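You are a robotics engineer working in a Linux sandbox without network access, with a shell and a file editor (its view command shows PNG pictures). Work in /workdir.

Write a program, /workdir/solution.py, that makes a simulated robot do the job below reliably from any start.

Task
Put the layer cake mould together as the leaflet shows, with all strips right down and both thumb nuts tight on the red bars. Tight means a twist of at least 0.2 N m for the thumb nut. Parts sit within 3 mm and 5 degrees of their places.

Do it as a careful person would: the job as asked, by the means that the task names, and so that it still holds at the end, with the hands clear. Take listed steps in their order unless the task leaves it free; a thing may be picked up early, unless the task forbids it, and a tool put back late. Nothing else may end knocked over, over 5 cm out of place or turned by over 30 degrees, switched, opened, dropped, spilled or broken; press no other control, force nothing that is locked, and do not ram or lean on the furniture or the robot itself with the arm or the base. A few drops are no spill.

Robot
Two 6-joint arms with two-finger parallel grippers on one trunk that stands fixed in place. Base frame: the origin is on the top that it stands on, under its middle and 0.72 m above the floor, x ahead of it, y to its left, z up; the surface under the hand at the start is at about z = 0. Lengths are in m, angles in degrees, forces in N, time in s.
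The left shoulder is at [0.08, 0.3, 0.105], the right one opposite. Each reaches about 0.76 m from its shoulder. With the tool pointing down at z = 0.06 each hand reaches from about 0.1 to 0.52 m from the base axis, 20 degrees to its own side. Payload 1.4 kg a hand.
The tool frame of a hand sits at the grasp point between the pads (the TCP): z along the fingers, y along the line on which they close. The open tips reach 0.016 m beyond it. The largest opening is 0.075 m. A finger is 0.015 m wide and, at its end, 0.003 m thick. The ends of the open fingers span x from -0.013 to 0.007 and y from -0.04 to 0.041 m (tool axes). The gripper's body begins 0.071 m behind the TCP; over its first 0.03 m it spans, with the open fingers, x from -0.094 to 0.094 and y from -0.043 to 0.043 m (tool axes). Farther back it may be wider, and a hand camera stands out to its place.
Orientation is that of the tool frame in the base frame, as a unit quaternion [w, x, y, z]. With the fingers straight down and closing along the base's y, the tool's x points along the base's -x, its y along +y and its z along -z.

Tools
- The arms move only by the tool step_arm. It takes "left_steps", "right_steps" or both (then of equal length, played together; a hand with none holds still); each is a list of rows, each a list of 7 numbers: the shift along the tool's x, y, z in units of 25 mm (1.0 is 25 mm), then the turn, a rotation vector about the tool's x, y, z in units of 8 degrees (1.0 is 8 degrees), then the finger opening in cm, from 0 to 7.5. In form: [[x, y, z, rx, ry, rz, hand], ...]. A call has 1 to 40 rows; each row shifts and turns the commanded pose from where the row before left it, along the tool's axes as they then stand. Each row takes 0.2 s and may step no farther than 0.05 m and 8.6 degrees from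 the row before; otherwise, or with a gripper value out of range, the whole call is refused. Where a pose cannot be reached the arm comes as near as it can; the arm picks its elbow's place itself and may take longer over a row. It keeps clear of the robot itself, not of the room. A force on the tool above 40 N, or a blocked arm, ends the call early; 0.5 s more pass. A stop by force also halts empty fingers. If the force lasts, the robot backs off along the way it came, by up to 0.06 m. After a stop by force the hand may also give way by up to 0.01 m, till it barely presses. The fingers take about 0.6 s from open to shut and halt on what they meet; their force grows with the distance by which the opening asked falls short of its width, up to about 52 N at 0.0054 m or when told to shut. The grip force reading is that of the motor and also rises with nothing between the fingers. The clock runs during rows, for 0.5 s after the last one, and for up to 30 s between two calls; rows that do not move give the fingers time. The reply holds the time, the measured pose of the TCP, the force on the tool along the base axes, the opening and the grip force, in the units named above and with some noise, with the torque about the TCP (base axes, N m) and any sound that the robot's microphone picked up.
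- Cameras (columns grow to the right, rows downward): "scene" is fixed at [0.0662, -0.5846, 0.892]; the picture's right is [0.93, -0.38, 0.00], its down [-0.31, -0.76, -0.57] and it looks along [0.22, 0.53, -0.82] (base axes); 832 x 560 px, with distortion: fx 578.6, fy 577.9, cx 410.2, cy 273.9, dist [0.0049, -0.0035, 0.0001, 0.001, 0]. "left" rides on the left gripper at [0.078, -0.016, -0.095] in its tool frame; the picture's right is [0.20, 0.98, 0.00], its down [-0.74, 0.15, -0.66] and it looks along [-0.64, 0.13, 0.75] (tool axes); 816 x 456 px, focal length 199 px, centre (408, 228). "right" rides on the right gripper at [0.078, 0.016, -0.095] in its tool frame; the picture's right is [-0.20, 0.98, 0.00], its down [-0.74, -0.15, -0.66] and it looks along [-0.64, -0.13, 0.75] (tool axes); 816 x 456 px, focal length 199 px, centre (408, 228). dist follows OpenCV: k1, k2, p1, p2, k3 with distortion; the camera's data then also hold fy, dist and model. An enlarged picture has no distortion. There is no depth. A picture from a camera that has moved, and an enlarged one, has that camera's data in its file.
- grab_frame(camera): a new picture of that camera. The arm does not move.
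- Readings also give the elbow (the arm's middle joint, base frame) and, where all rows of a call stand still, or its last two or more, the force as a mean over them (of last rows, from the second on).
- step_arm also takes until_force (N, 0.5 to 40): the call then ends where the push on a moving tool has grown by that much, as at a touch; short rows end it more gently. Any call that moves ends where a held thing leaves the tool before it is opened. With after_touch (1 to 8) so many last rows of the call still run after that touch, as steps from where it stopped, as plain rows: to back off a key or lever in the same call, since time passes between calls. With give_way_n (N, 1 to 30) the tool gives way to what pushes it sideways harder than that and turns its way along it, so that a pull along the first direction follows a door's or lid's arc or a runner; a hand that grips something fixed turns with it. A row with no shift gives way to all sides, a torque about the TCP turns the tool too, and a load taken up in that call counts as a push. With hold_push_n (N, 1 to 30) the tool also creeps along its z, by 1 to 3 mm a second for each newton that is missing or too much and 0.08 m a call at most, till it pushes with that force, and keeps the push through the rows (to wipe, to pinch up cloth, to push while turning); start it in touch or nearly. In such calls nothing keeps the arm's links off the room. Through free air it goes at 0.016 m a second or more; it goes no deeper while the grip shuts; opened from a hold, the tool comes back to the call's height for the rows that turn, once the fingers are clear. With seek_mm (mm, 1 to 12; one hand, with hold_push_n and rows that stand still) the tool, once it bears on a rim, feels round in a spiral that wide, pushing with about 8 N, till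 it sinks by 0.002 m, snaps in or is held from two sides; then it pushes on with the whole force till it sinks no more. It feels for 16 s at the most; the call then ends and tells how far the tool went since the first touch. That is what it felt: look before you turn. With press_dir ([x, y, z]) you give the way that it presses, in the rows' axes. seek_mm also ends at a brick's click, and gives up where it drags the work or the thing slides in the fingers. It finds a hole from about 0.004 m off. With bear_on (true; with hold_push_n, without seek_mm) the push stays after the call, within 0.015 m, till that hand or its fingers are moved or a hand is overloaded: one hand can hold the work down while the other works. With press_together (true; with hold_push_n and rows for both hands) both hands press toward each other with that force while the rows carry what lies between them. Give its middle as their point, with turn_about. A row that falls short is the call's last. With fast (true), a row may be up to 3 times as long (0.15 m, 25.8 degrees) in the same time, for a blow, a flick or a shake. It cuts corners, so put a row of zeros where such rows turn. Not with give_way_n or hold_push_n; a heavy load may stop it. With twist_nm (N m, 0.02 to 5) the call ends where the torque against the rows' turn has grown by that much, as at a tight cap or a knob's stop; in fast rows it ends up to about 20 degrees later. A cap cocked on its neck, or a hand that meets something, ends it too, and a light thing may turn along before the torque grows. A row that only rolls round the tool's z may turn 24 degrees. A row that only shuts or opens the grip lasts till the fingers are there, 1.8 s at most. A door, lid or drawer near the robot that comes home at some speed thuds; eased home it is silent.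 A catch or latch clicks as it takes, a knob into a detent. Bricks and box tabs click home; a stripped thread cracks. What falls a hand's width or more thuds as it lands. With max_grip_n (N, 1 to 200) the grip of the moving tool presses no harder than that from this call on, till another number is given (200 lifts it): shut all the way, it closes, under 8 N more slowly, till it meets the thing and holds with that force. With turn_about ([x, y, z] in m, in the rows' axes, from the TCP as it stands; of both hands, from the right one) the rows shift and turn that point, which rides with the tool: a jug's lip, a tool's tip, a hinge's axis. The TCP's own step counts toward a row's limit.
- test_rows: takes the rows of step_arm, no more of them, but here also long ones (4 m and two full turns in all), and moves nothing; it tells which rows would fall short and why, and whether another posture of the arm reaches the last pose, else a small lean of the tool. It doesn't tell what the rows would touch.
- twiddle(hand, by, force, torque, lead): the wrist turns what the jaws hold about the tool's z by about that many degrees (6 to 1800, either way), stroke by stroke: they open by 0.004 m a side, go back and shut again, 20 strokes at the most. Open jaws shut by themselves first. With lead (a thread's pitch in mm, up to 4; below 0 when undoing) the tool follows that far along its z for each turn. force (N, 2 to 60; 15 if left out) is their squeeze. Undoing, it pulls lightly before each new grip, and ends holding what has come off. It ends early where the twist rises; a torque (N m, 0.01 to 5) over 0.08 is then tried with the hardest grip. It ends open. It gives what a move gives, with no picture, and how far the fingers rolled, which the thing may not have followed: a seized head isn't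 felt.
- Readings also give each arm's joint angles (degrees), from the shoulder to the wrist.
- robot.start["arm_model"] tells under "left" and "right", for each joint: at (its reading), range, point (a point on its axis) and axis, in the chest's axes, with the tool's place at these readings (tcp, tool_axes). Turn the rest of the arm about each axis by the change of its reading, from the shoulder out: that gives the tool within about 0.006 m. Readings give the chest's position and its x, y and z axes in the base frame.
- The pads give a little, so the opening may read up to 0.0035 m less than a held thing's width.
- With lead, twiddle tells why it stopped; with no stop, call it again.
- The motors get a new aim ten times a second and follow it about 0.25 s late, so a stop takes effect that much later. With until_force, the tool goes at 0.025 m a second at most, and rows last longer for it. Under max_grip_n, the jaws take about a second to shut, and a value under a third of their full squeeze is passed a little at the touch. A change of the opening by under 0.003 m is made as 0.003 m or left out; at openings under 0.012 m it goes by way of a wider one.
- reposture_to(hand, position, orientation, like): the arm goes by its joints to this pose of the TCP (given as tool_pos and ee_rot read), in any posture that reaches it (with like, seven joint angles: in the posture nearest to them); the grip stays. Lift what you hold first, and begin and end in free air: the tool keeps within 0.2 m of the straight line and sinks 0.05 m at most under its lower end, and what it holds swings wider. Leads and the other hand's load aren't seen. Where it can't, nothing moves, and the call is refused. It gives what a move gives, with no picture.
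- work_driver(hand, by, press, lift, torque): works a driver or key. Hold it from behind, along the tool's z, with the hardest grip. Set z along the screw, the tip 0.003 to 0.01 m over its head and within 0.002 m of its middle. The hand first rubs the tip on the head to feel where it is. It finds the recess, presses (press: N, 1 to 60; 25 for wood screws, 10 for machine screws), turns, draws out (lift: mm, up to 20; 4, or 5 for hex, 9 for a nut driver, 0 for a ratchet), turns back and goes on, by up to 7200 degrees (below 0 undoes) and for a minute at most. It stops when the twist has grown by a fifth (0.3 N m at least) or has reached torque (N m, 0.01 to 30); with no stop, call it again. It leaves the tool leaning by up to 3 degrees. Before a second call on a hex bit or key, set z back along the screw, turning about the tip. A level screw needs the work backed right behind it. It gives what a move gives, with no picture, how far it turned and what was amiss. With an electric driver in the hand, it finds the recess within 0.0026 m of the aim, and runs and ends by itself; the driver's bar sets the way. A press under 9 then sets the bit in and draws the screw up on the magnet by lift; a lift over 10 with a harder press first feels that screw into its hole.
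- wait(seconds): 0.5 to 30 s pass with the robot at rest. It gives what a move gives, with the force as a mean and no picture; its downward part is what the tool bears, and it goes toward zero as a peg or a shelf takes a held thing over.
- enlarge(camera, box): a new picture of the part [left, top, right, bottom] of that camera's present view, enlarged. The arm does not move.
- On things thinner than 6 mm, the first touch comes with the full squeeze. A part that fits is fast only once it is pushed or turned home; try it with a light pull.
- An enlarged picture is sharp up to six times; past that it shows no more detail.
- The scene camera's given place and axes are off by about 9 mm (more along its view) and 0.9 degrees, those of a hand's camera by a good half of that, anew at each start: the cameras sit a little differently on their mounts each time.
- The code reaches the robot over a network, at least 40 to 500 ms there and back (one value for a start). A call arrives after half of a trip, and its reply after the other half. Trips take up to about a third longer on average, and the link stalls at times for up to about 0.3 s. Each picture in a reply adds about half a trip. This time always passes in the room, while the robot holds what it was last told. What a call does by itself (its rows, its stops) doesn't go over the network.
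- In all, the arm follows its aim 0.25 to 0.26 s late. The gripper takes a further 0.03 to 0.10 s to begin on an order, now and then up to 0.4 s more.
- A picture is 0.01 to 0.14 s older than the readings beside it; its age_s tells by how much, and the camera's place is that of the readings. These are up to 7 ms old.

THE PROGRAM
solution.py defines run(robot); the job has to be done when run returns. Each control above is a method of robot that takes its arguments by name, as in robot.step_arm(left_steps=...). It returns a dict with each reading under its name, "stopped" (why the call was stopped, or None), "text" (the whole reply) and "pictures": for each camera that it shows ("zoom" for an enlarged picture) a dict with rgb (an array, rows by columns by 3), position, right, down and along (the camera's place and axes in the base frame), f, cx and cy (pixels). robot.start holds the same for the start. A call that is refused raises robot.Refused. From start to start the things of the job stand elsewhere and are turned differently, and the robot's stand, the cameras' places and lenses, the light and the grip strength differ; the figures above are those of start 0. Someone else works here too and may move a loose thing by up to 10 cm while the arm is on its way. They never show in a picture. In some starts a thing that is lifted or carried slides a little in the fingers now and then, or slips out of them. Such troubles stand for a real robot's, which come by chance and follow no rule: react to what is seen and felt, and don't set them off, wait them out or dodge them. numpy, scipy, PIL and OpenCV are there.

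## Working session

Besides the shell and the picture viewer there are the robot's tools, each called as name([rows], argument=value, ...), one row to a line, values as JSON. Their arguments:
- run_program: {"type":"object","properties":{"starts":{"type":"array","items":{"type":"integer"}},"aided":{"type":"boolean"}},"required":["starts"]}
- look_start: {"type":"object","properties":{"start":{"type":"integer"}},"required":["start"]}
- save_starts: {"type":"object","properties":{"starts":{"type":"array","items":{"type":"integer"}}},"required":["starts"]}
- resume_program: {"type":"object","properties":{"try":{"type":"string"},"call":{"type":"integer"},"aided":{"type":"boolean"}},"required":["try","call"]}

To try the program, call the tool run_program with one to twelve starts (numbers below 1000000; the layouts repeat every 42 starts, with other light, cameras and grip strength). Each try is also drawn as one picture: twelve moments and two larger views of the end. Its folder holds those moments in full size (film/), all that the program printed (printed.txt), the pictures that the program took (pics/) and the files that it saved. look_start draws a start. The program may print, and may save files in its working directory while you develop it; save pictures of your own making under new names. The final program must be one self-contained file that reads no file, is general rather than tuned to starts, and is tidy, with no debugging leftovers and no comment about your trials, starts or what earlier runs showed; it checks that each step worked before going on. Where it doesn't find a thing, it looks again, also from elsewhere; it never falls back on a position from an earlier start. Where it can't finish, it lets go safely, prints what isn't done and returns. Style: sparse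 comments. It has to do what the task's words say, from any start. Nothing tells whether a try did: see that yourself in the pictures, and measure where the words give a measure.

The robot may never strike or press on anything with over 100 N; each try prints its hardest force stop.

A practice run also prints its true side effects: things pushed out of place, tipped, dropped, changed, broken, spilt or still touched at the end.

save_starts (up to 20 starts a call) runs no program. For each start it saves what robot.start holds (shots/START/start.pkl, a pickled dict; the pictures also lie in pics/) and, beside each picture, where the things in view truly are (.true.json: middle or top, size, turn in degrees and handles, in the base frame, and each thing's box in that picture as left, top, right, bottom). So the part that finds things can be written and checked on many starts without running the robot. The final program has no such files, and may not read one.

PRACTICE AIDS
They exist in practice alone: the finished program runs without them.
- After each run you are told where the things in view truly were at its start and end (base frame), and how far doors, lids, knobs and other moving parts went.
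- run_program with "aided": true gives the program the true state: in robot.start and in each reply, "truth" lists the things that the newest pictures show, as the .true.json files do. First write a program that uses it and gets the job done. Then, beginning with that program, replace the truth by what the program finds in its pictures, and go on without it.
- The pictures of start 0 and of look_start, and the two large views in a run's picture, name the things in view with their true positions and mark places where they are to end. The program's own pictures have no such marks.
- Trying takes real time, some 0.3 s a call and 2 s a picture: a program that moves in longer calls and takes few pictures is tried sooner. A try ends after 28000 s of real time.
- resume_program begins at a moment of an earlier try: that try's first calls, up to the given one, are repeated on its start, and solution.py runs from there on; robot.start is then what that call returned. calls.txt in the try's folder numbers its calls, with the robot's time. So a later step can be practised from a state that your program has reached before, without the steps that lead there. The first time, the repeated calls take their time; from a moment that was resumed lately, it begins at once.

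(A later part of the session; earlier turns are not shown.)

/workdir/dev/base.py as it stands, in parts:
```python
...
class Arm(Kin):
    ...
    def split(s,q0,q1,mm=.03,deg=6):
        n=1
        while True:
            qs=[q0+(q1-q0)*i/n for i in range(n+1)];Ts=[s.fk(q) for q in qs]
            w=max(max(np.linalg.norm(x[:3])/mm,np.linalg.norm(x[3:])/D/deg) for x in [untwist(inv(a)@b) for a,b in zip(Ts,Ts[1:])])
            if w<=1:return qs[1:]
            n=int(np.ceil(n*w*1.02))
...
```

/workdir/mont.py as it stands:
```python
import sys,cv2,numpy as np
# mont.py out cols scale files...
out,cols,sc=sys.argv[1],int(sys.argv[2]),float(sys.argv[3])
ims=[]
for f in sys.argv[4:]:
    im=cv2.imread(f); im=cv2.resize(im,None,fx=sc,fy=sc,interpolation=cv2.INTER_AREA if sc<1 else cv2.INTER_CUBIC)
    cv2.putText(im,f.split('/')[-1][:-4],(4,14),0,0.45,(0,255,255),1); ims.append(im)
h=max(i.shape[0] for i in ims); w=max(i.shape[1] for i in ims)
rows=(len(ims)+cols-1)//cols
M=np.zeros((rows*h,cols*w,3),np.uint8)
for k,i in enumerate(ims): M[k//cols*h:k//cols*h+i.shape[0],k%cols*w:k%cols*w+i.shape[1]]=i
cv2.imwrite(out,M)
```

View /workdir/tmp/m.png

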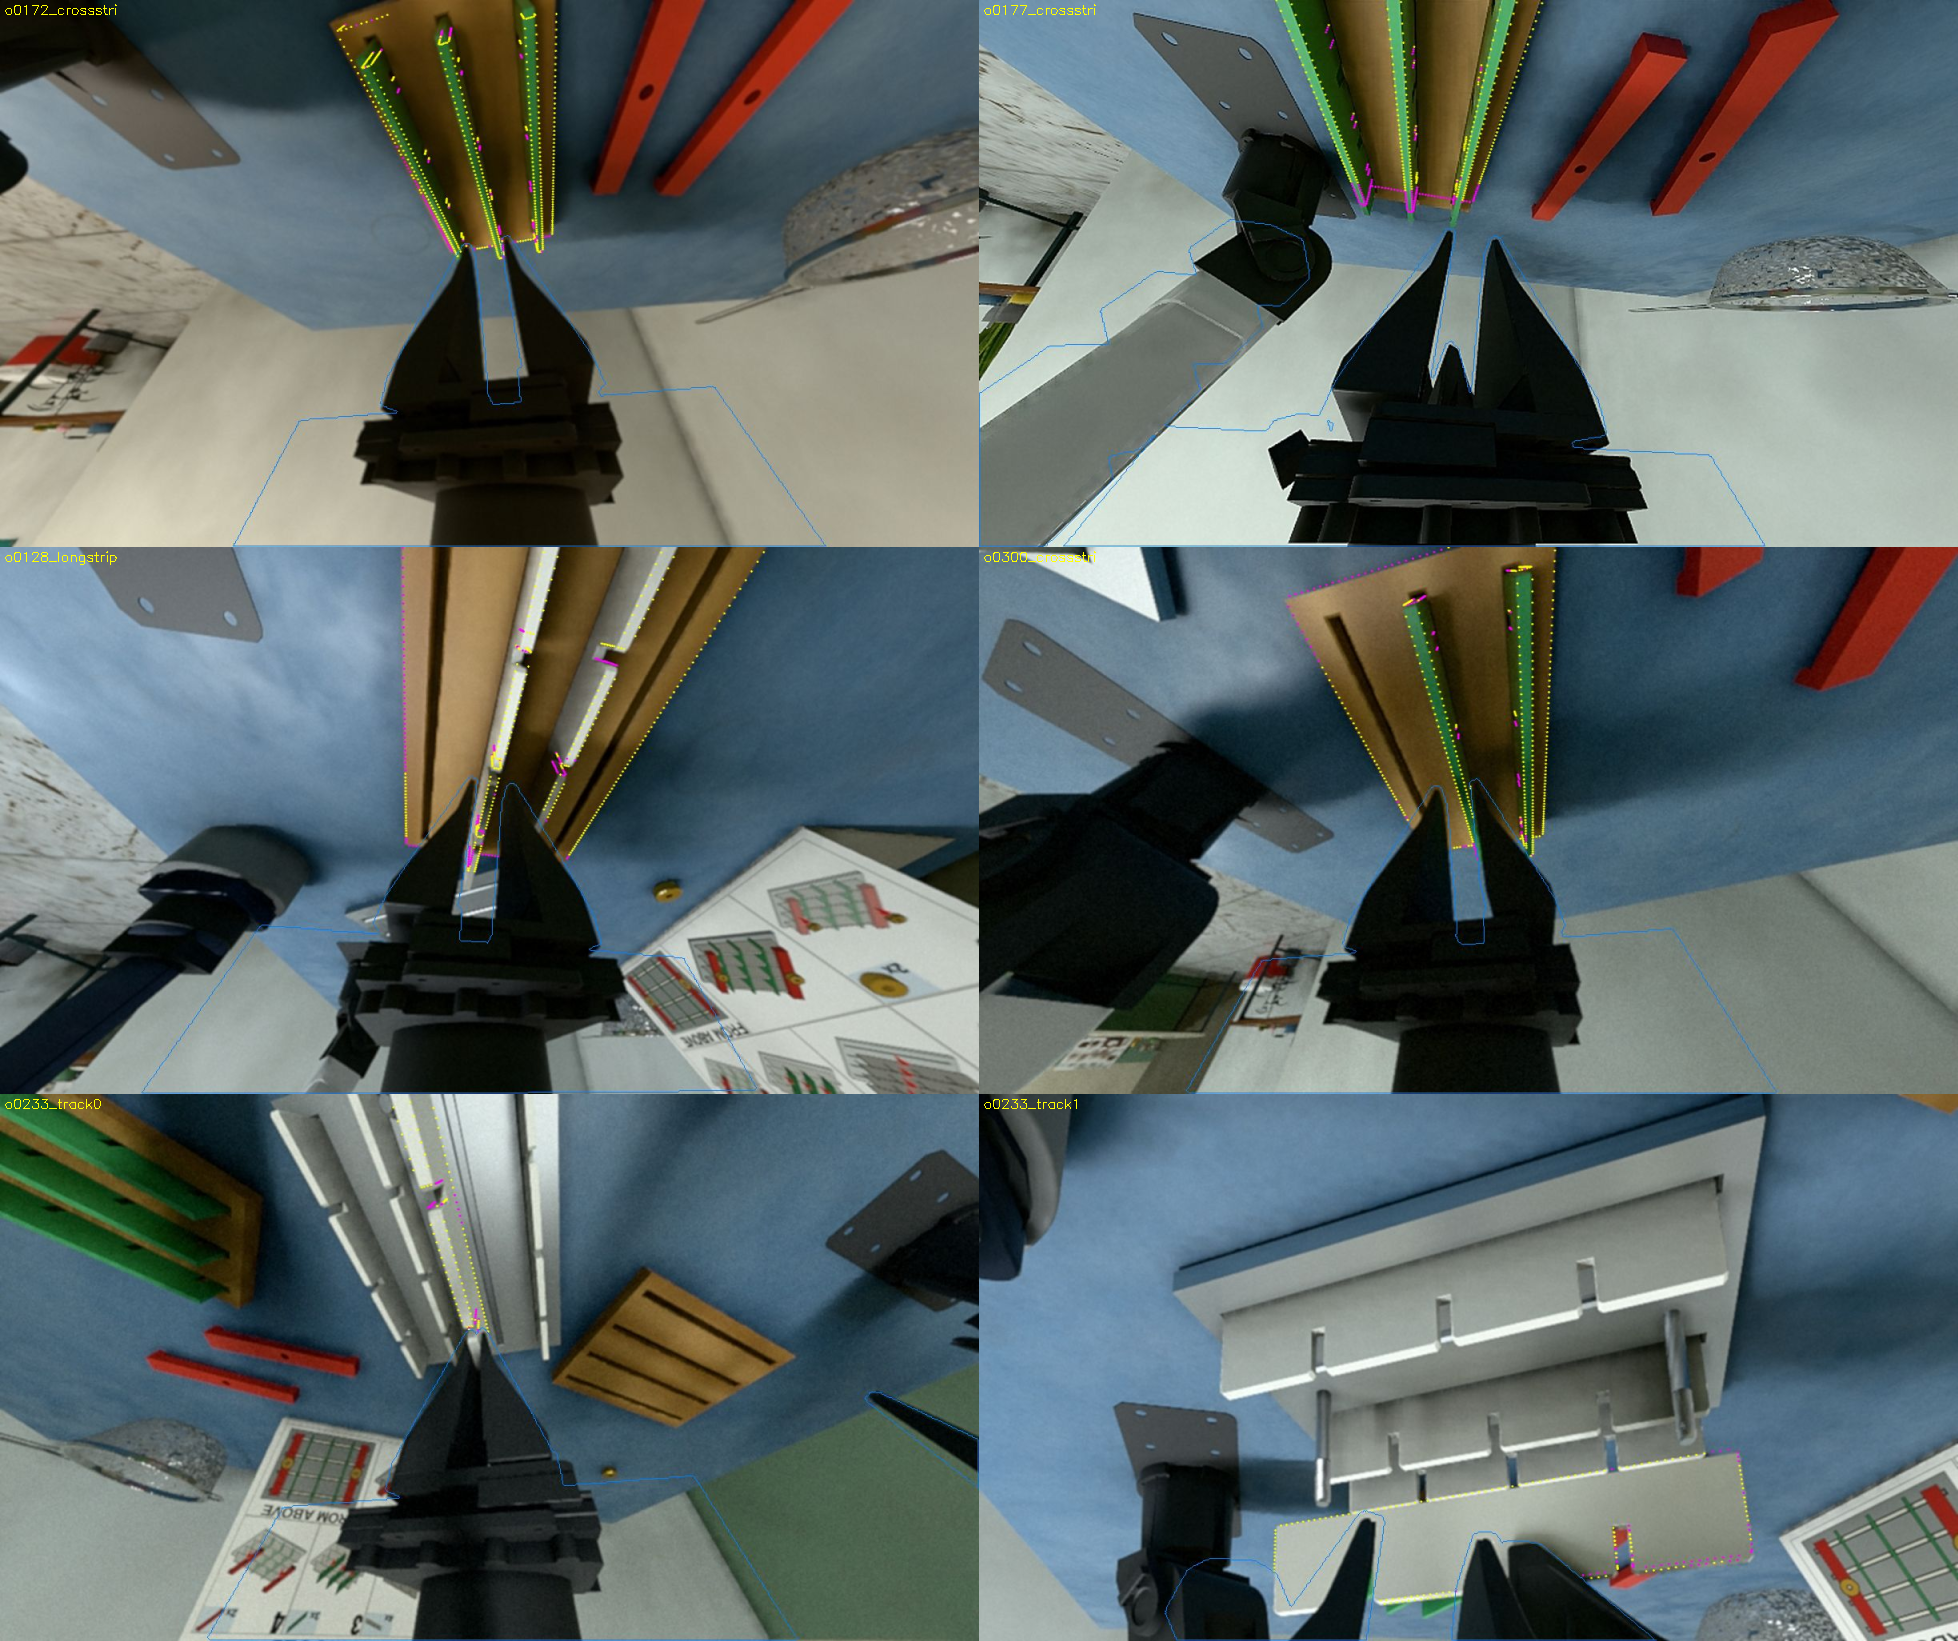

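```bash
cd /workdir/runs; cat > /workdir/tmp/st.py <<'E'
import re,glob,sys,collections,numpy as np
D=collections.defaultdict(list)
for f in sorted(glob.glob('/workdir/runs/03[45]_start*/log.txt')):
    for l in open(f):
        m=re.match(r'\[ *(\d+) +[\d.]+\] +(confirm|CONFIRM-NOT) (\w+) (.*) blur ([\d.]+) sup ([\d.]+) chi (-?\d+)',l)
        if m: D[(m[4],m[3]=='scene',float(m[5])<3)].append((float(m[6]),int(m[7]),int(m[1]),f.split('/')[-2][4:]))
bins=np.arange(0,1.01,.05)
print(' '*44,' '.join('%3d'%(b*100) for b in bins[:-1]))
for k in sorted(D): print('%-44s'%str(k),' '.join('%3d'%c if c else '  .' for c in np.histogram([d[0] for d in D[k]],bins)[0]))
for k in sorted(D):
    if k[2]: print(k,[d for d in D[k] if d[0]<.5 and d[3]!='start19'][:14])
E
python /workdir/tmp/st.py
```

```text
                                               0   5  10  15  20  25  30  35  40  45  50  55  60  65  70  75  80  85  90  95
('base plate', False, False)                   .   .   .   .   .   1   .   .   .   .   .   7  38  72  81  62  51   4   .   .
('base plate', False, True)                    .   .   .   .   3   5   2   .   3   4  19  68 130 403 389 459  85   2   .   .
('base plate', True, False)                    .   .   .   .   .   .   .   .   .   .   .   1   .   .   1   .   4   .   .   .
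('base plate', True, True)                     .   .   .   .   .   .   .   .   .   2   2   .   .   .   1   3   .   .   .   .
('clamp bar', False, False)                    4   1   2   .   .   .   .   .   .   .   1   1   .   6   4   8  15   5   .   .
('clamp bar', False, True)                     1   .   1   .   1   .   1   .   .   .   .   .   1   6  10  27  74  37   .   .
('clamp bar', True, False)                     .   .   .   .   .   .   .   .   .   .   .   .   .   .   .   3   7   8   .   .
('clamp bar', True, True)                      .   .   .   .   .   .   .   .   .   .   .   .   .   .   .   2  14   4   .   .
('cross strip holder', False, False)           .   .   .   .   .   1   .   1   .  44   .   1   2   2   3   4   3   .   .   .
('cross strip holder', False, True)            .   .   .   1   .   .   2   .   1   3   3   5  15  28  23  25  15   .   .   .
('cross strip holder', True, False)            .   .   .   .   .   .   .   .   .   .   .   .   3   8   1   3   .   .   .   .
('cross strip holder', True, True)             .   .   .   .   .   .   .   .   .   .   .   .   1   .   1   1   3   .   .   .
('long strip holder', False, False)            .   .   .   .   .   .   .   2   1   .   1   3   .   2  10   2   3   .   .   .
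('long strip holder', False, True)             .   .   .   .   .   .   .   .   .   3   .   6   7  35  41  43  20   .   .   .
('long strip holder', True, False)             .   .   .   .   .   .   .   1   .   4   .   .   .   .   .   4   .   1   .   .
('long strip holder', True, True)              .   .   .   .   .   .   .   .   .   .   .   .   .   .   .   3   4   .   .   .
('thumb nut', False, False)                    1   1   1   .   .   .   .   .   1   .   .   .   1   .   2  12   7   1   .   .
('thumb nut', False, True)                     2   1   1   1   .   .   1   .   1   .   2   2   8  25  26  65  72  15   .   .
('thumb nut', True, False)                     .   .   .   .   .   .   .   .   .   .   .   1   .   1   2   1  12   4   .   .
('thumb nut', True, True)                      3   .   .   .   .   .   .   .   .   .   .   .   .   .   .   .   4   .   .   .
('base plate', False, True) [(0.47, 82, 169, 'start14'), (0.2, 31, 21, 'start14'), (0.21, 18, 248, 'start18'), (0.23, 17, 252, 'start18'), (0.27, 22, 257, 'start18'), (0.47, 11, 311, 'start21'), (0.27, 2, 64, 'start23'), (0.4, 19, 69, 'start23'), (0.33, 24, 61, 'start25'), (0.25, 51, 65, 'start25'), (0.4, 58, 70, 'start25'), (0.46, 20, 333, 'start25'), (0.44, 26, 338, 'start25'), (0.45, 48, 103, 'start5')]
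('base plate', True, True) [(0.48, 91, 123, 'start18'), (0.49, 107, 134, 'start18')]
('clamp bar', False, True) [(0.33, 23, 21, 'start14'), (0.2, 1, 21, 'start14'), (0.11, 7, 291, 'start14'), (0.04, 7, 325, 'start14')]
('clamp bar', True, True) []
('cross strip holder', False, True) [(0.46, 3, 300, 'start18'), (0.49, 8, 36, 'start23'), (0.35, 3, 20, 'start25'), (0.32, 3, 33, 'start25'), (0.18, 5, 39, 'start25'), (0.41, 14, 177, 'start25')]
('cross strip holder', True, True) []
('long strip holder', False, True) [(0.49, 6, 128, 'start18'), (0.45, 11, 140, 'start18'), (0.48, 9, 145, 'start18')]
('long strip holder', True, True) []
('thumb nut', False, True) [(0.33, 1, 12, 'start1'), (0.09, 2, 18, 'start14'), (0.18, 1, 18, 'start14'), (0.15, 0, 395, 'start14'), (0.02, 0, 457, 'start18'), (0.01, 0, 464, 'start24'), (0.43, 1, 30, 'start26')]
('thumb nut', True, True) [(0.0, 0, 123, 'start18'), (0.0, 0, 134, 'start18'), (0.0, 0, 306, 'start18')]
```

```bash
cd /workdir/runs/035_start25; grep -E "confirm (left|right) base plate" log.txt | awk '$2>440 && $2<545' | sed -E 's/confirm//; s/base plate//; s/moved \[[^]]*\]//' | cut -c1-150; awk '/^\[ 44[3-9]|^\[ 45[0-9]|^\[ 46[0-3]/' log.txt | grep -E "follow|settle|grip" | cut -c1-180; python /workdir/mont.py /workdir/tmp/m.png 2 0.8 o0438_baseplate.jpg o0443_baseplate.jpg o0452_baseplate.jpg o0458_baseplate.jpg o0478_baseplate.jpg o0539_baseplate.jpg
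```

```text
[ 442  678.5]    left  blur 1.1 sup 0.74 chi 5  b0.72/214 c0.15/84 c0.71/172 t0.79/109 l0.72/141 l0.70/128 l0.66/125 c0.83/106 c0.73/122 c0.76/112
[ 443  678.5]    right  blur 1.2 sup 0.62 chi 28  b0.61/369 c0.70/206 c0.32/122 l0.45/151 l0.54/121 l0.47/130 l0.57/153 c0.26/108 c0.70/200 c0.72/201
[ 449  687.8]    left  blur 18.0 sup 0.81 chi 39  b0.68/118 c0.84/195 t0.83/108 l0.68/68 l0.87/34 l0.40/89 c0.75/137 c0.86/90
[ 452  692.2]    left  blur 3.6 sup 0.80 chi 10  b0.71/119 c0.84/196 t0.82/108 l0.72/46 l0.63/88 l0.60/103 l0.57/28 c0.82/161 c0.88/94
[ 458  705.7]    left  blur 3.8 sup 0.80 chi 9  b0.69/118 c0.84/196 t0.84/108 l0.73/47 l0.66/80 l0.64/96 l0.57/28 c0.79/164 c0.86/97
[ 463  716.8]    left  blur 4.2 sup 0.81 chi 2  b0.70/118 c0.83/195 t0.84/108 l0.75/47 l0.68/81 l0.63/94 l0.58/28 c0.81/164 c0.87/98
[ 468  728.2]    left  blur 3.3 sup 0.79 chi 1  b0.66/151 c0.83/195 t0.84/108 l0.77/47 l0.66/80 l0.67/92 l0.52/31 c0.72/165 c0.86/98
[ 473  739.3]    left  blur 3.8 sup 0.79 chi 1  b0.67/153 c0.84/193 t0.85/108 l0.76/50 l0.68/80 l0.67/93 l0.47/32 c0.73/168 c0.86/91
[ 478  750.3]    left  blur 3.7 sup 0.80 chi 1  b0.68/149 c0.83/193 t0.85/108 l0.77/49 l0.66/78 l0.65/93 l0.49/31 c0.76/166 c0.86/99
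[ 483  761.8]    left  blur 3.7 sup 0.80 chi 1  b0.68/148 c0.84/191 t0.84/108 l0.78/48 l0.59/81 l0.66/94 l0.46/31 c0.79/166 c0.85/99
[ 488  773.0]    left  blur 3.6 sup 0.80 chi 1  b0.67/149 c0.84/190 t0.85/108 l0.76/49 l0.66/78 l0.67/93 l0.53/31 c0.81/167 c0.86/100
[ 493  784.0]    left  blur 4.0 sup 0.80 chi 1  b0.69/148 c0.84/189 t0.86/108 l0.69/49 l0.65/82 l0.68/92 l0.49/31 c0.78/166 c0.85/99
[ 498  795.2]    left  blur 3.5 sup 0.70 chi 1  b0.64/145 c0.38/187 t0.85/108 l0.72/50 l0.65/79 l0.64/92 l0.49/31 c0.73/168 c0.87/100
[ 503  806.4]    left  blur 3.9 sup 0.67 chi 1  b0.69/146 c0.26/185 t0.85/108 l0.72/50 l0.66/80 l0.61/92 l0.53/32 c0.75/169 c0.86/101
[ 508  817.4]    left  blur 4.1 sup 0.68 chi 0  b0.73/149 c0.26/182 t0.84/108 l0.72/50 l0.66/81 l0.60/92 l0.51/34 c0.81/170 c0.86/102
[ 513  828.5]    left  blur 4.2 sup 0.67 chi 1  b0.70/147 c0.25/183 t0.86/108 l0.73/50 l0.66/80 l0.61/92 l0.59/34 c0.74/169 c0.87/101
[ 518  839.4]    left  blur 4.2 sup 0.64 chi 1  b0.67/148 c0.15/181 t0.85/108 l0.73/50 l0.65/81 l0.58/90 l0.56/34 c0.77/169 c0.86/91
[ 523  850.5]    left  blur 3.8 sup 0.65 chi 2  b0.73/147 c0.15/178 t0.85/108 l0.76/50 l0.61/82 l0.59/93 l0.57/33 c0.80/168 c0.87/101
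[ 528  861.8]    left  blur 3.6 sup 0.64 chi 1  b0.66/149 c0.13/176 t0.86/108 l0.74/50 l0.66/81 l0.61/90 l0.56/34 c0.77/169 c0.86/92
[ 533  872.8]    left  blur 4.3 sup 0.64 chi 2  b0.64/145 c0.15/175 t0.85/108 l0.77/50 l0.61/83 l0.58/103 l0.61/31 c0.82/167 c0.86/100
[ 539  882.8]    left  blur 3.7 sup 0.64 chi 1  b0.73/121 c0.13/172 t0.86/108 l0.75/50 l0.57/94 l0.53/103 l0.60/31 c0.79/166 c0.88/102
[ 445  684.0]   follow right miss [ 0.02  0.03 -0.24  0.12 -0.22 -0.1 ] [ 0.64 -0.59  0.87  0.22  0.1   0.11] F [-0.4  1.8  0.1] gap 38.1
[ 446  685.1]   follow left miss [ 0.07 -0.57  1.56 -0.63  0.01  0.08] [ 2.03  2.37 -2.35 -0.31  0.11 -0.07] F [-6.4  5.2 -2.5] gap 44.0
[ 448  687.8]   follow left miss [-0.04 -0.02  0.12  0.03 -0.3  -0.03] [-0.69  0.58 -0.27 -0.29 -0.12  0.01] F [-2.1  0.7 -2.1] gap 44.0
[ 450  690.3]   follow left miss [-0.19 -0.06 -0.39 -0.04  0.08 -0.23] [ 2.62 -2.06  1.73  0.19  0.49 -0.08] F [ 4.6 -4.4  2.3] gap 44.0
[ 451  692.2]   follow left miss [ 0.06  0.14  0.2  -0.02  0.21  0.04] [-0.86 -0.61 -1.75  0.33  0.09 -0.14] F [-9.2  7.3 -3.9] gap 44.0
[ 453  695.4]   settle left [ 0.5   0.67  1.67 -0.14  0.11  0.1 ]
[ 454  696.8]   grip left 0 gap 27.0 54.1
[ 455  701.5]   follow left miss [ 0.07 -0.01 -0.28  0.44 -0.29 -0.1 ] [ 1.69  1.17  0.79 -0.22  0.25 -0.1 ] F [-9.3  3.2 -0.2] gap 27.0
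[ 456  702.8]   grip left 44 gap 44.0 0.0
[ 457  705.7]   follow left miss [-0.05 -0.06  0.37 -0.07 -0.03 -0.2 ] [-0.53 -1.2  -1.13  0.21 -0.11 -0.25] F [-9.1  7.1 -3.4] gap 44.0
[ 458  705.7]   settle left [-1.51 -0.57 -2.34  0.15 -0.12 -0.19]
[ 459  707.9]   grip left 0 gap 27.0 53.6
[ 460  712.6]   follow left miss [ 0.13  0.79 -0.62  0.78  0.19 -0.75] [-1.42  0.95 -3.47 -0.84 -0.39 -0.47] F [-9.7  3.9 -0.2] gap 27.0
[ 461  713.9]   grip left 44 gap 44.0 0.1
[ 462  716.8]   follow left miss [ 0.03  0.7  -1.01  0.86 -0.07 -0.06] [-0.91 -0.1  -0.89  0.44 -0.25 -0.3 ] F [-8.5  8.4 -4.1] gap 44.0
[ 463  716.8]   settle left [-1.43 -0.35 -1.41  0.41 -0.23 -0.28]
```

View /workdir/tmp/m.png

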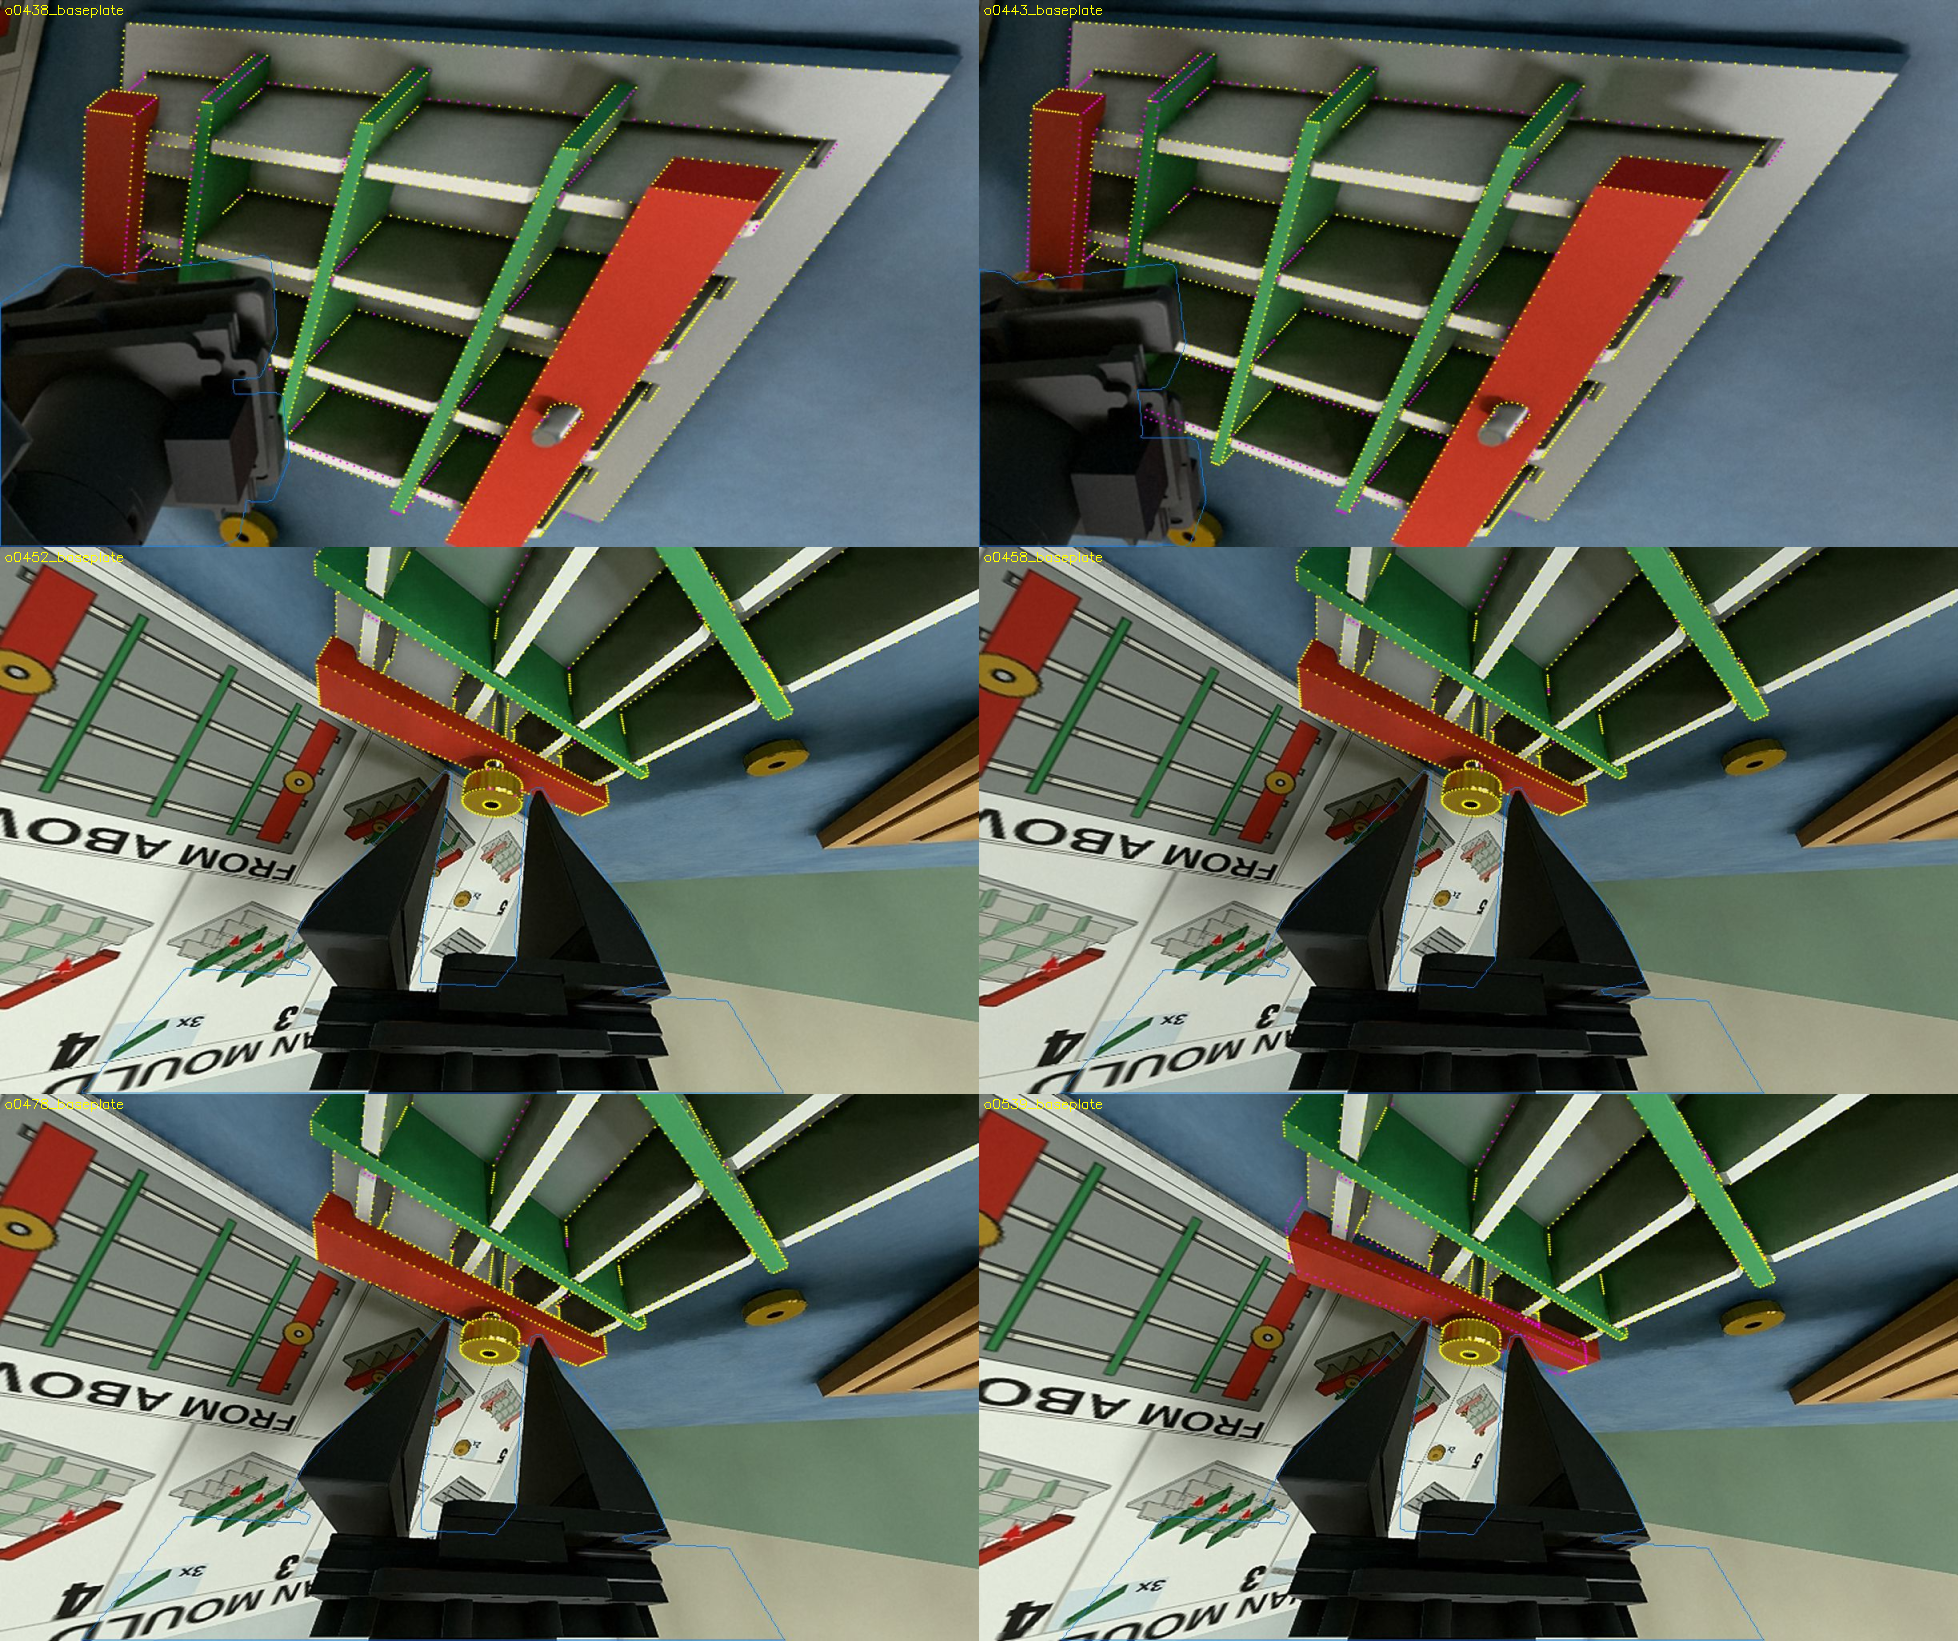

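```bash
cd /workdir/runs; awk '/^\[ 27[0-9]|^\[ 28[0-4]/' 035_start25/log.txt | grep -vE "confirm|SNAP" | cut -c1-330; echo; awk '/^\[ 18[6-9]|^\[ 19[0-7]/' 035_start25/log.txt | grep -vE "SNAP" | cut -c1-190; echo;  awk '/^\[ 27[3-9]|^\[ 28[0-2]/' 035_start26/log.txt | grep -vE "SNAP" | cut -c1-190
```

```text
[ 270  419.5]   track cross strip moved [-0.03  0.08 -0.08  0.1   0.01 -0.02] 0.82/179 0.58/184
[ 270  419.5] released cross strip off [-0.03  0.36 -0.23 -0.44  0.02 -0.03] F [-0.6  0.7 -1.8] gap 20.1 truth [0.404, 0.04, 0.033] -74.0 0 [0.013, 0.053]
[ 270  419.5] plan cross strip 1.66 right lean 20 [-4.92  0.   41.04] to base plate [-56.   0.  13.]
[ 271  423.3]   follow left miss [ 0.05  0.04 -0.31  0.51 -0.03  0.02] [-0.16  0.95  1.16 -0.18 -0.16  0.01] F [-6.9  4.1 -2.9] gap 20.1
[ 272  424.9]   swing left [-30. -25. 113.  75.  90.   0.] miss [-0.1   0.11 -0.13  0.05 -0.2   0.4 ] sag [0. 0. 0. 0. 0. 0.]
[ 273  426.1]   follow left miss [ 0.2   0.19 -0.16 -0.06  0.2  -0.1 ] [ 1.   -0.05  0.01  0.15  0.03 -0.3 ] F [ 0.4 -1.2 -2. ] gap 20.1
[ 274  427.5]   swing right [ 35.48 -43.97 132.15  78.    76.95 -47.84] miss [ 0.08  0.02 -0.07  0.22  0.15  0.46] sag [0. 0. 0. 0. 0. 0.]
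[ 275  428.7]   follow right miss [-0.42  0.74 -0.12  0.12 -0.25 -0.54] [-0.39  0.49 -0.76  0.56 -0.33 -0.01] F [1.5 0.  1. ] gap 75.0
[ 277  430.5] TEXT step_arm None ["right hand out of reach, approached as far as the arm can: row 3 (row 3: the arm would meet the robot's body; short by 0.008 m and 2.0 degrees)"]
[ 277  430.5] PRINT Once more: the right arm was held up
[ 279  433.0] plan cross strip 1.76 right lean 20 [-4.92  0.   41.04] to base plate [-56.   0.  13.]
[ 280  434.4]   swing right [ 36.03 -44.64 132.6   78.    77.51 -47.33] miss [ 0.2   0.26  0.09 -0.21  0.06  0.26] sag [0. 0. 0. 0. 0. 0.]
[ 281  435.5]   follow right miss [-0.14 -0.33  0.11 -0.21 -0.14 -0.13] [ 0.41  0.41  0.03 -0.27  0.37  0.09] F [-0.8 -0.6  2.6] gap 19.8
[ 283  437.9] TEXT step_arm None ["right hand out of reach, approached as far as the arm can: row 6 (row 6: the arm would meet the robot's body; short by 0.009 m and 0.0 degrees)"]
[ 283  437.9] PRINT Once more: the right arm was held up

[ 186  289.1]   swing right [  45.  -25.   97.   78.   90. -105.] miss [ 0.2   0.51 -0.46 -0.18 -0.1   0.2 ] sag [0. 0. 0. 0. 0. 0.]
[ 187  290.2]   follow right miss [-0.49 -0.49  0.12 -0.19 -0.21 -0.5 ] [-1.63 -0.2   2.13 -0.52 -0.22  0.08] F [ 0.5 -2.4 -3. ] gap 75.0
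[ 188  290.2]   confirm right base plate blur 0.9 sup 0.72 chi 4 moved [-0.05 -0.01  0.01 -0.    0.01  0.01] b0.78/603 l0.66/269 l0.74/272 l0.76/274 l0.64/265
[ 188  290.2]   confirm right cross strip holder blur 0.5 sup 0.53 chi 4 moved [-0.25 -0.   -0.07  0.02  0.06 -0.07] c0.47/214 c0.62/180 c0.53/180 c0.52/180
[ 188  290.2]   confirm right clamp bar blur 0.9 sup 0.79 chi 5 moved [ 0.09 -0.11  0.01  0.   -0.01  0.01] c0.79/151
[ 188  290.2]   confirm right thumb nut blur 0.1 sup 0.68 chi 2 moved [-0.05 -0.04 -0.05 -0.    0.   -0.  ] t0.68/109
[ 188  290.2]   confirm right thumb nut blur 0.2 sup 0.71 chi 2 moved [-0.15 -0.   -0.03  0.    0.    0.  ] t0.71/110
[ 188  290.2] plan cross strip 3.08 left lean 30 [ 6.93  0.   40.01] to base plate [56.  0. 13.]
[ 189  294.0]   swing right [-30. -25. 113.  75.  90.   0.] miss [-0.53  0.39 -0.08 -0.07 -0.28 -1.11] sag [0. 0. 0. 0. 0. 0.]
[ 190  295.1]   follow right miss [ 0.36 -0.3  -0.13 -0.04  0.34  0.39] [ 0.8  -0.52  1.44 -0.22  0.47 -0.06] F [-0.6  2.7 -0.5] gap 75.0
[ 191  297.3]   swing left [ 72.07  41.17  50.    52.41  80.1  -16.87] miss [-0.42  0.46 -0.59  0.63  0.3  -0.07] sag [0. 0. 0. 0. 0. 0.]
[ 192  298.4]   follow left miss [-0.05  0.08  0.    0.2  -0.09  0.03] [-1.23  0.12 -0.43 -0.14 -0.24  0.12] F [ 0.9 -3.1  0.8] gap 20.1
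[ 193  298.4]   confirm left cross strip holder blur 11.9 sup 0.80 chi 20 moved [ 0.03  0.02 -0.01 -0.    0.02  0.04] c0.83/75 c0.70/138 c0.83/132 c0.86/126
[ 194  301.3]   follow left miss [-0.21  0.47  0.07 -0.22 -0.04  0.09] [-2.4  -1.84 -3.63 -0.02 -0.3   0.32] F [ 1.7 -4.   2. ] gap 20.1
[ 195  301.3]   confirm left cross strip holder blur 1.4 sup 0.77 chi 3 moved [-0.07  0.31 -0.01  0.01  0.03 -0.04] c0.77/75 c0.73/172 c0.76/154 c0.84/144
[ 195  301.3]   settle left [-1.9  -1.15 -3.66 -0.04 -0.2   0.2 ]
[ 196  304.3]   follow left miss [ 0.01 -0.08 -1.22  0.55 -0.12 -0.01] [ 6.13 -0.49  4.51  0.09  0.74 -0.15] F [-0.2 -2.2  2.5] gap 20.1
[ 196  304.3] PRINT Once more: the fingers don't get down to the cross strip

[ 273  393.3]   follow right miss [ 0.07 -0.51 -0.28  0.04 -0.07  0.19] [ 0.74 -0.61  2.46  0.07  0.75 -0.1 ] F [0.2 0.5 0.5] gap 75.0
[ 274  394.8]   follow left miss [ 0.23 -0.27  0.15  0.07  0.08  0.09] [-1.14  1.01  1.05  0.04  0.07 -0.14] F [-2.6  0.6 -2.9] gap 20.0
[ 275  396.0]   swing left [ 27.67  42.82  50.    59.61  66.44 -45.57] miss [ 0.06  0.7  -0.96  0.27  0.04 -0.26] sag [0. 0. 0. 0. 0. 0.]
[ 276  397.0]   follow left miss [-0.17 -0.22  0.5  -0.37 -0.05  0.13] [-1.21 -0.71  0.31  0.12  0.07  0.23] F [-6.7  3.6 -3.4] gap 20.0
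[ 277  397.0]   confirm left clamp bar blur 4.5 sup 0.85 chi 10 moved [ 0.43  0.41  0.02  0.02  0.   -0.29] c0.85/166
[ 278  400.3]   follow left miss [ 0.01  0.18 -0.99  0.26  0.04  0.15] [ 2.88 -1.82  2.12  0.39  0.3  -0.07] F [ 3.2 -1.6  2.1] gap 38.0
[ 279  400.3]   confirm left clamp bar blur 2.9 sup 0.86 chi 13 moved [ 1.27  0.96 -0.09  0.01 -0.03 -0.1 ] c0.86/238
[ 280  403.1]   settle left [-1.58  0.94 -2.78 -0.36 -0.17 -0.06]
[ 281  404.8]   follow left miss [-0.04  0.52  0.77 -0.41 -0.    0.02] [-5.55  1.44 -6.56 -0.58 -0.52  0.4 ] F [2.1 0.2 1. ] gap 38.0
[ 281  404.8] PRINT Once more: the fingers don't get down to the clamp bar
```

```bash
cd /workdir/runs; awk '/^\[ 11[4-9]|^\[ 1[2-5][0-9]|^\[ 16[0-3]/' 035_start18/log.txt | grep -vE "SNAP|swing|scene (clamp|thumb|cross|base)|left (clamp|thumb|cross)|right (clamp|thumb|cross)" | cut -c1-170 | grep -vE "follow.*gap (20|75)" ; echo; awk '/^\[ 11[3-9]|^\[ 12[0-4]/' 035_start24/log.txt | grep -vE "SNAP|swing|scene (clamp|thumb|cross|base)" | cut -c1-170;  echo; awk '/^\[ 47[3-9]|^\[ 48[0-3]/' 035_start24/log.txt | grep -vE "SNAP|swing|scene (clamp|cross|base|long)" | cut -c1-170
```

```text
[ 115  199.8]   grip left 0 gap 4.2 51.3
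[ 116  201.6]   follow left miss [ 0.    0.16  0.18 -0.03 -0.12 -0.13] [-0.42  0.77 -1.3  -0.3  -0.14 -0.13] F [ 0.2  0.3 -2.2] gap 4.2
[ 117  203.3] TEXT step_arm stopped in row 4 (left hand): the held thing left the tool; the commanded pose is now the measured one []
[ 117  203.3] PRINT Once more: the left arm was held up
[ 119  205.9]   grip left 15.0 gap 15.0 0.0
[ 122  210.3]   follow left miss [ 0.06 -0.5   0.1   0.01  0.14  0.19] [-0.7  -0.11  1.03  0.12  0.39  0.13] F [-1.1 -3.1 -5.2] gap 15.0
[ 123  210.3] plan long strip 0.58 left lean 0 [-15.5   0.   44. ] to base plate [ 0.  67.5  9. ]
[ 125  215.9]   follow left miss [ 0.15 -0.14  0.03  0.17  0.29  0.23] [-0.79  0.52  0.63  0.18 -0.24  0.08] F [-0.9  1.3 -1.3] gap 15.0
[ 126  215.9]   confirm left long strip holder blur 1.1 sup 0.69 chi 7 moved [ 0.24  0.11 -0.01 -0.01 -0.   -0.08] l0.64/160 l0.72/185 l0.60/132
[ 127  219.0]   follow left miss [-0.21  0.1  -0.46  0.16 -0.18 -0.23] [ 0.9  -1.37  1.35 -0.01  0.26 -0.01] F [0.2 0.4 1.8] gap 19.8
[ 128  219.0]   CONFIRM-NOT left long strip holder blur 1.2 sup 0.49 chi 6 moved [ 0.  0.  0.  0. -0.  0.] l0.68/142 l0.65/146 l0.33/194
[ 128  219.0]   CONFIRM-NOT left long strip holder blur 13.2 sup 0.36 chi 10 moved [ 0.  0.  0.  0. -0.  0.] l0.01/146 l0.30/137 l0.43/209
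[ 128  219.0] PRINT Once more: the long strip holder is not where it was
[ 131  224.4]   follow left miss [ 0.09  0.18 -0.02 -0.   -0.09 -0.  ] [ 0.59  0.28 -0.57 -0.16 -0.05 -0.09] F [-0.3  0.8 -2.9] gap 19.8
[ 133  227.6]   follow left miss [ 0.2  -0.42 -0.18  0.05  0.2   0.1 ] [ 0.32  0.12  1.85  0.13  0.55 -0.1 ] F [-1.  -1.7 -2.3] gap 19.8
[ 136  232.7]   follow left miss [-0.   -0.43  0.09  0.12  0.1   0.2 ] [-0.62  1.23  1.61  0.24 -0.04  0.2 ] F [-0.9  1.3 -3.5] gap 19.8
[ 137  232.7]   confirm left base plate blur 2.8 sup 0.70 chi 2 moved [ 0.05  0.05  0.   -0.    0.   -0.  ] b0.68/580 l0.75/75
[ 137  232.7]   confirm left long strip holder blur 8.9 sup 0.72 chi 13 moved [ 4.31 -0.62  0.03  0.01 -0.02 -0.48] l0.65/259 l0.76/254 l0.65/254
[ 139  238.0]   follow left miss [ 0.04  0.31 -0.27 -0.08  0.08 -0.01] [-0.43  1.46 -0.63 -0.06  0.05 -0.04] F [3.4 0.3 4. ] gap 19.8
[ 140  238.0]   CONFIRM-NOT left long strip holder blur 1.5 sup 0.45 chi 11 moved [ 0.  0. -0. -0.  0. -0.] l0.49/246 l0.54/259 l0.31/253
[ 140  238.0] plan long strip 0.96 left lean 10 [17.77 -0.   43.89] to base plate [ 0.  67.5  9. ]
[ 142  242.1]   follow left miss [ 0.    0.32 -0.2  -0.12  0.01 -0.31] [-0.27  1.08 -0.05  0.01  0.01 -0.31] F [ 3.1 -0.8  1.7] gap 19.8
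[ 143  242.1]   confirm left long strip holder blur 1.3 sup 0.58 chi 16 moved [-0.56  0.33 -0.04 -0.03  0.02  0.  ] l0.62/169 l0.56/191 l0.57/204
[ 144  245.0]   follow left miss [ 0.18 -0.15 -0.25  0.03 -0.01  0.19] [-1.04  0.92  1.43 -0.32 -0.08 -0.05] F [-0.8 -0.2  2.1] gap 19.8
[ 145  245.0]   CONFIRM-NOT left long strip holder blur 1.1 sup 0.48 chi 9 moved [ 0. -0.  0. -0.  0. -0.] l0.63/141 l0.36/169 l0.52/210
[ 145  245.0]   confirm left long strip holder blur 12.1 sup 0.51 chi 15 moved [ 3.21 -0.59 -0.   -0.01  0.02  0.31] l0.67/140 l0.52/170 l0.45/207
[ 145  245.0]   settle left [ 1.7   0.98  1.12  0.01 -1.08  0.3 ]
[ 146  248.1]   follow left miss [ 0.09 -0.3  -0.2   0.03 -0.07  0.08] [-1.    1.01  1.7  -0.42 -0.16 -0.09] F [ 0.4 -1.2  2.9] gap 19.8
[ 147  249.5]   grip left 0 gap 4.2 51.1
[ 148  251.3]   follow left miss [ 0.08  0.25 -0.09 -0.03  0.01  0.11] [-0.22  0.33 -0.37  0.14  0.04  0.05] F [-0.9 -1.7 -3.5] gap 4.2
[ 149  253.1]   follow left miss [ 0.07 -0.29 -0.12  0.17 -0.01  0.06] [-0.38 -0.5   1.32 -0.22 -0.05 -0.05] F [-3.1  1.1 -3.1] gap 4.2
[ 151  255.8]   follow left miss [-0.12 -0.03 -0.1   0.25  0.01  0.22] [ 0.66 -0.32  0.77  0.09  0.01  0.36] F [-0.9  2.2 -2.3] gap 4.2
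[ 154  259.5]   confirm right base plate blur 1.5 sup 0.69 chi 1 moved [ 0.05  0.04  0.    0.    0.   -0.01] b0.70/820 l0.68/255 l0.58/254
[ 155  259.5]   confirm left base plate blur 6.3 sup 0.62 chi 10 moved [-0.03  0.22 -0.    0.   -0.    0.06] b0.62/574 l0.60/223 l0.64/219
[ 156  259.5]   confirm right base plate blur 1.3 sup 0.60 chi 2 moved [-0.07  0.1   0.   -0.01 -0.   -0.04] b0.72/820 l0.52/255 l0.45/254
[ 156  259.5]   TRACK-WIDE long strip moved [-7.58  0.37  2.79  0.19  2.82 -0.18] 0.75/139 0.69/287
[ 156  259.5] PRINT Once more: the long strip has slid in the fingers
[ 158  269.8] plan long strip 0.24 left lean 7 [23.89 -0.11 40.25] to base plate [ 0.  67.5  9. ]
[ 162  275.3]   follow left miss [ 0.   -0.13 -0.06 -0.08 -0.19 -0.01] [-0.7   0.46  1.19 -0.27 -0.19 -0.05] F [-2.8  4.9 -2.4] gap 4.2

[ 113  164.3]   follow left miss [ 0.01 -0.49 -0.23  0.13 -0.01 -0.05] [ 1.13 -0.7   2.34  0.36  0.45 -0.1 ] F [ 1.2 -0.5  2.2] gap 19.9
[ 114  165.6]   grip left 0 gap 4.2 56.9
[ 115  167.2]   follow left miss [ 0.13 -0.28 -0.02  0.2   0.02  0.16] [-0.04  0.73  1.01  0.07  0.06  0.02] F [-0.2  1.  -3.2] gap 3.9
[ 116  169.3] TEXT step_arm stopped in row 4 (left hand): the held thing left the tool; the commanded pose is now the measured one []
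[ 116  169.3] PRINT Once more: the left arm was held up
[ 118  171.6]   grip left 15.0 gap 15.1 0.1
[ 121  175.3]   follow left miss [ 0.14 -0.25 -0.23  0.25 -0.04  0.08] [-0.17  0.66  1.75 -0.08  0.23 -0.05] F [-1.3 -1.6 -2.7] gap 15.1
[ 124  180.2]   follow left miss [-0.54 -0.59  0.45 -0.06 -0.54 -0.1 ] [-0.71 -1.52  1.53 -0.28  0.03  0.29] F [2.3 2.1 0.3] gap 15.1

[ 473  747.7]   follow right miss [-0.07  0.11 -0.31  0.26  0.02 -0.01] [-0.46  0.41  0.55  0.06 -0.03 -0.06] F [0.3 0.5 1.5] gap 44.0
[ 474  749.0]   grip right 0 gap 26.9 57.3
[ 475  750.6]   follow right miss [-0.01 -0.44  0.26 -0.11  0.01  0.09] [-0.16 -0.33  1.9  -0.29  0.06 -0.1 ] F [ 2.9  3.  -1.6] gap 26.9
[ 476  752.4] TEXT step_arm stopped in row 6 (right hand): the held thing left the tool; the commanded pose is now the measured one []
[ 476  752.4] PRINT Once more: the right arm was held up
[ 479  755.7]   grip right 15.0 gap 15.1 0.1
[ 481  758.3]   follow right miss [ 0.09  0.56 -0.25  0.1   0.11 -0.1 ] [ 0.79  0.13 -0.72 -0.09 -0.42  0.19] F [1.8 0.9 1.1] gap 15.1
[ 482  758.3] TRUTH moved thumb nut [ 365. -256.    8.] -90.0 0 was [array([478., -64.,   8.]), array([499., 100.,   8.]), array([ 441., -156.,    8.])]
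[ 482  758.3]   confirm scene thumb nut blur 6.3 sup 0.82 chi 1 moved [-0.6   1.84 -0.02  0.    0.    0.47] t0.82/109
[ 482  758.3] plan thumb nut 0.56 right lean 0 [-0.43 -0.25 20.  ] to base plate [-88.   0.  63.]
```

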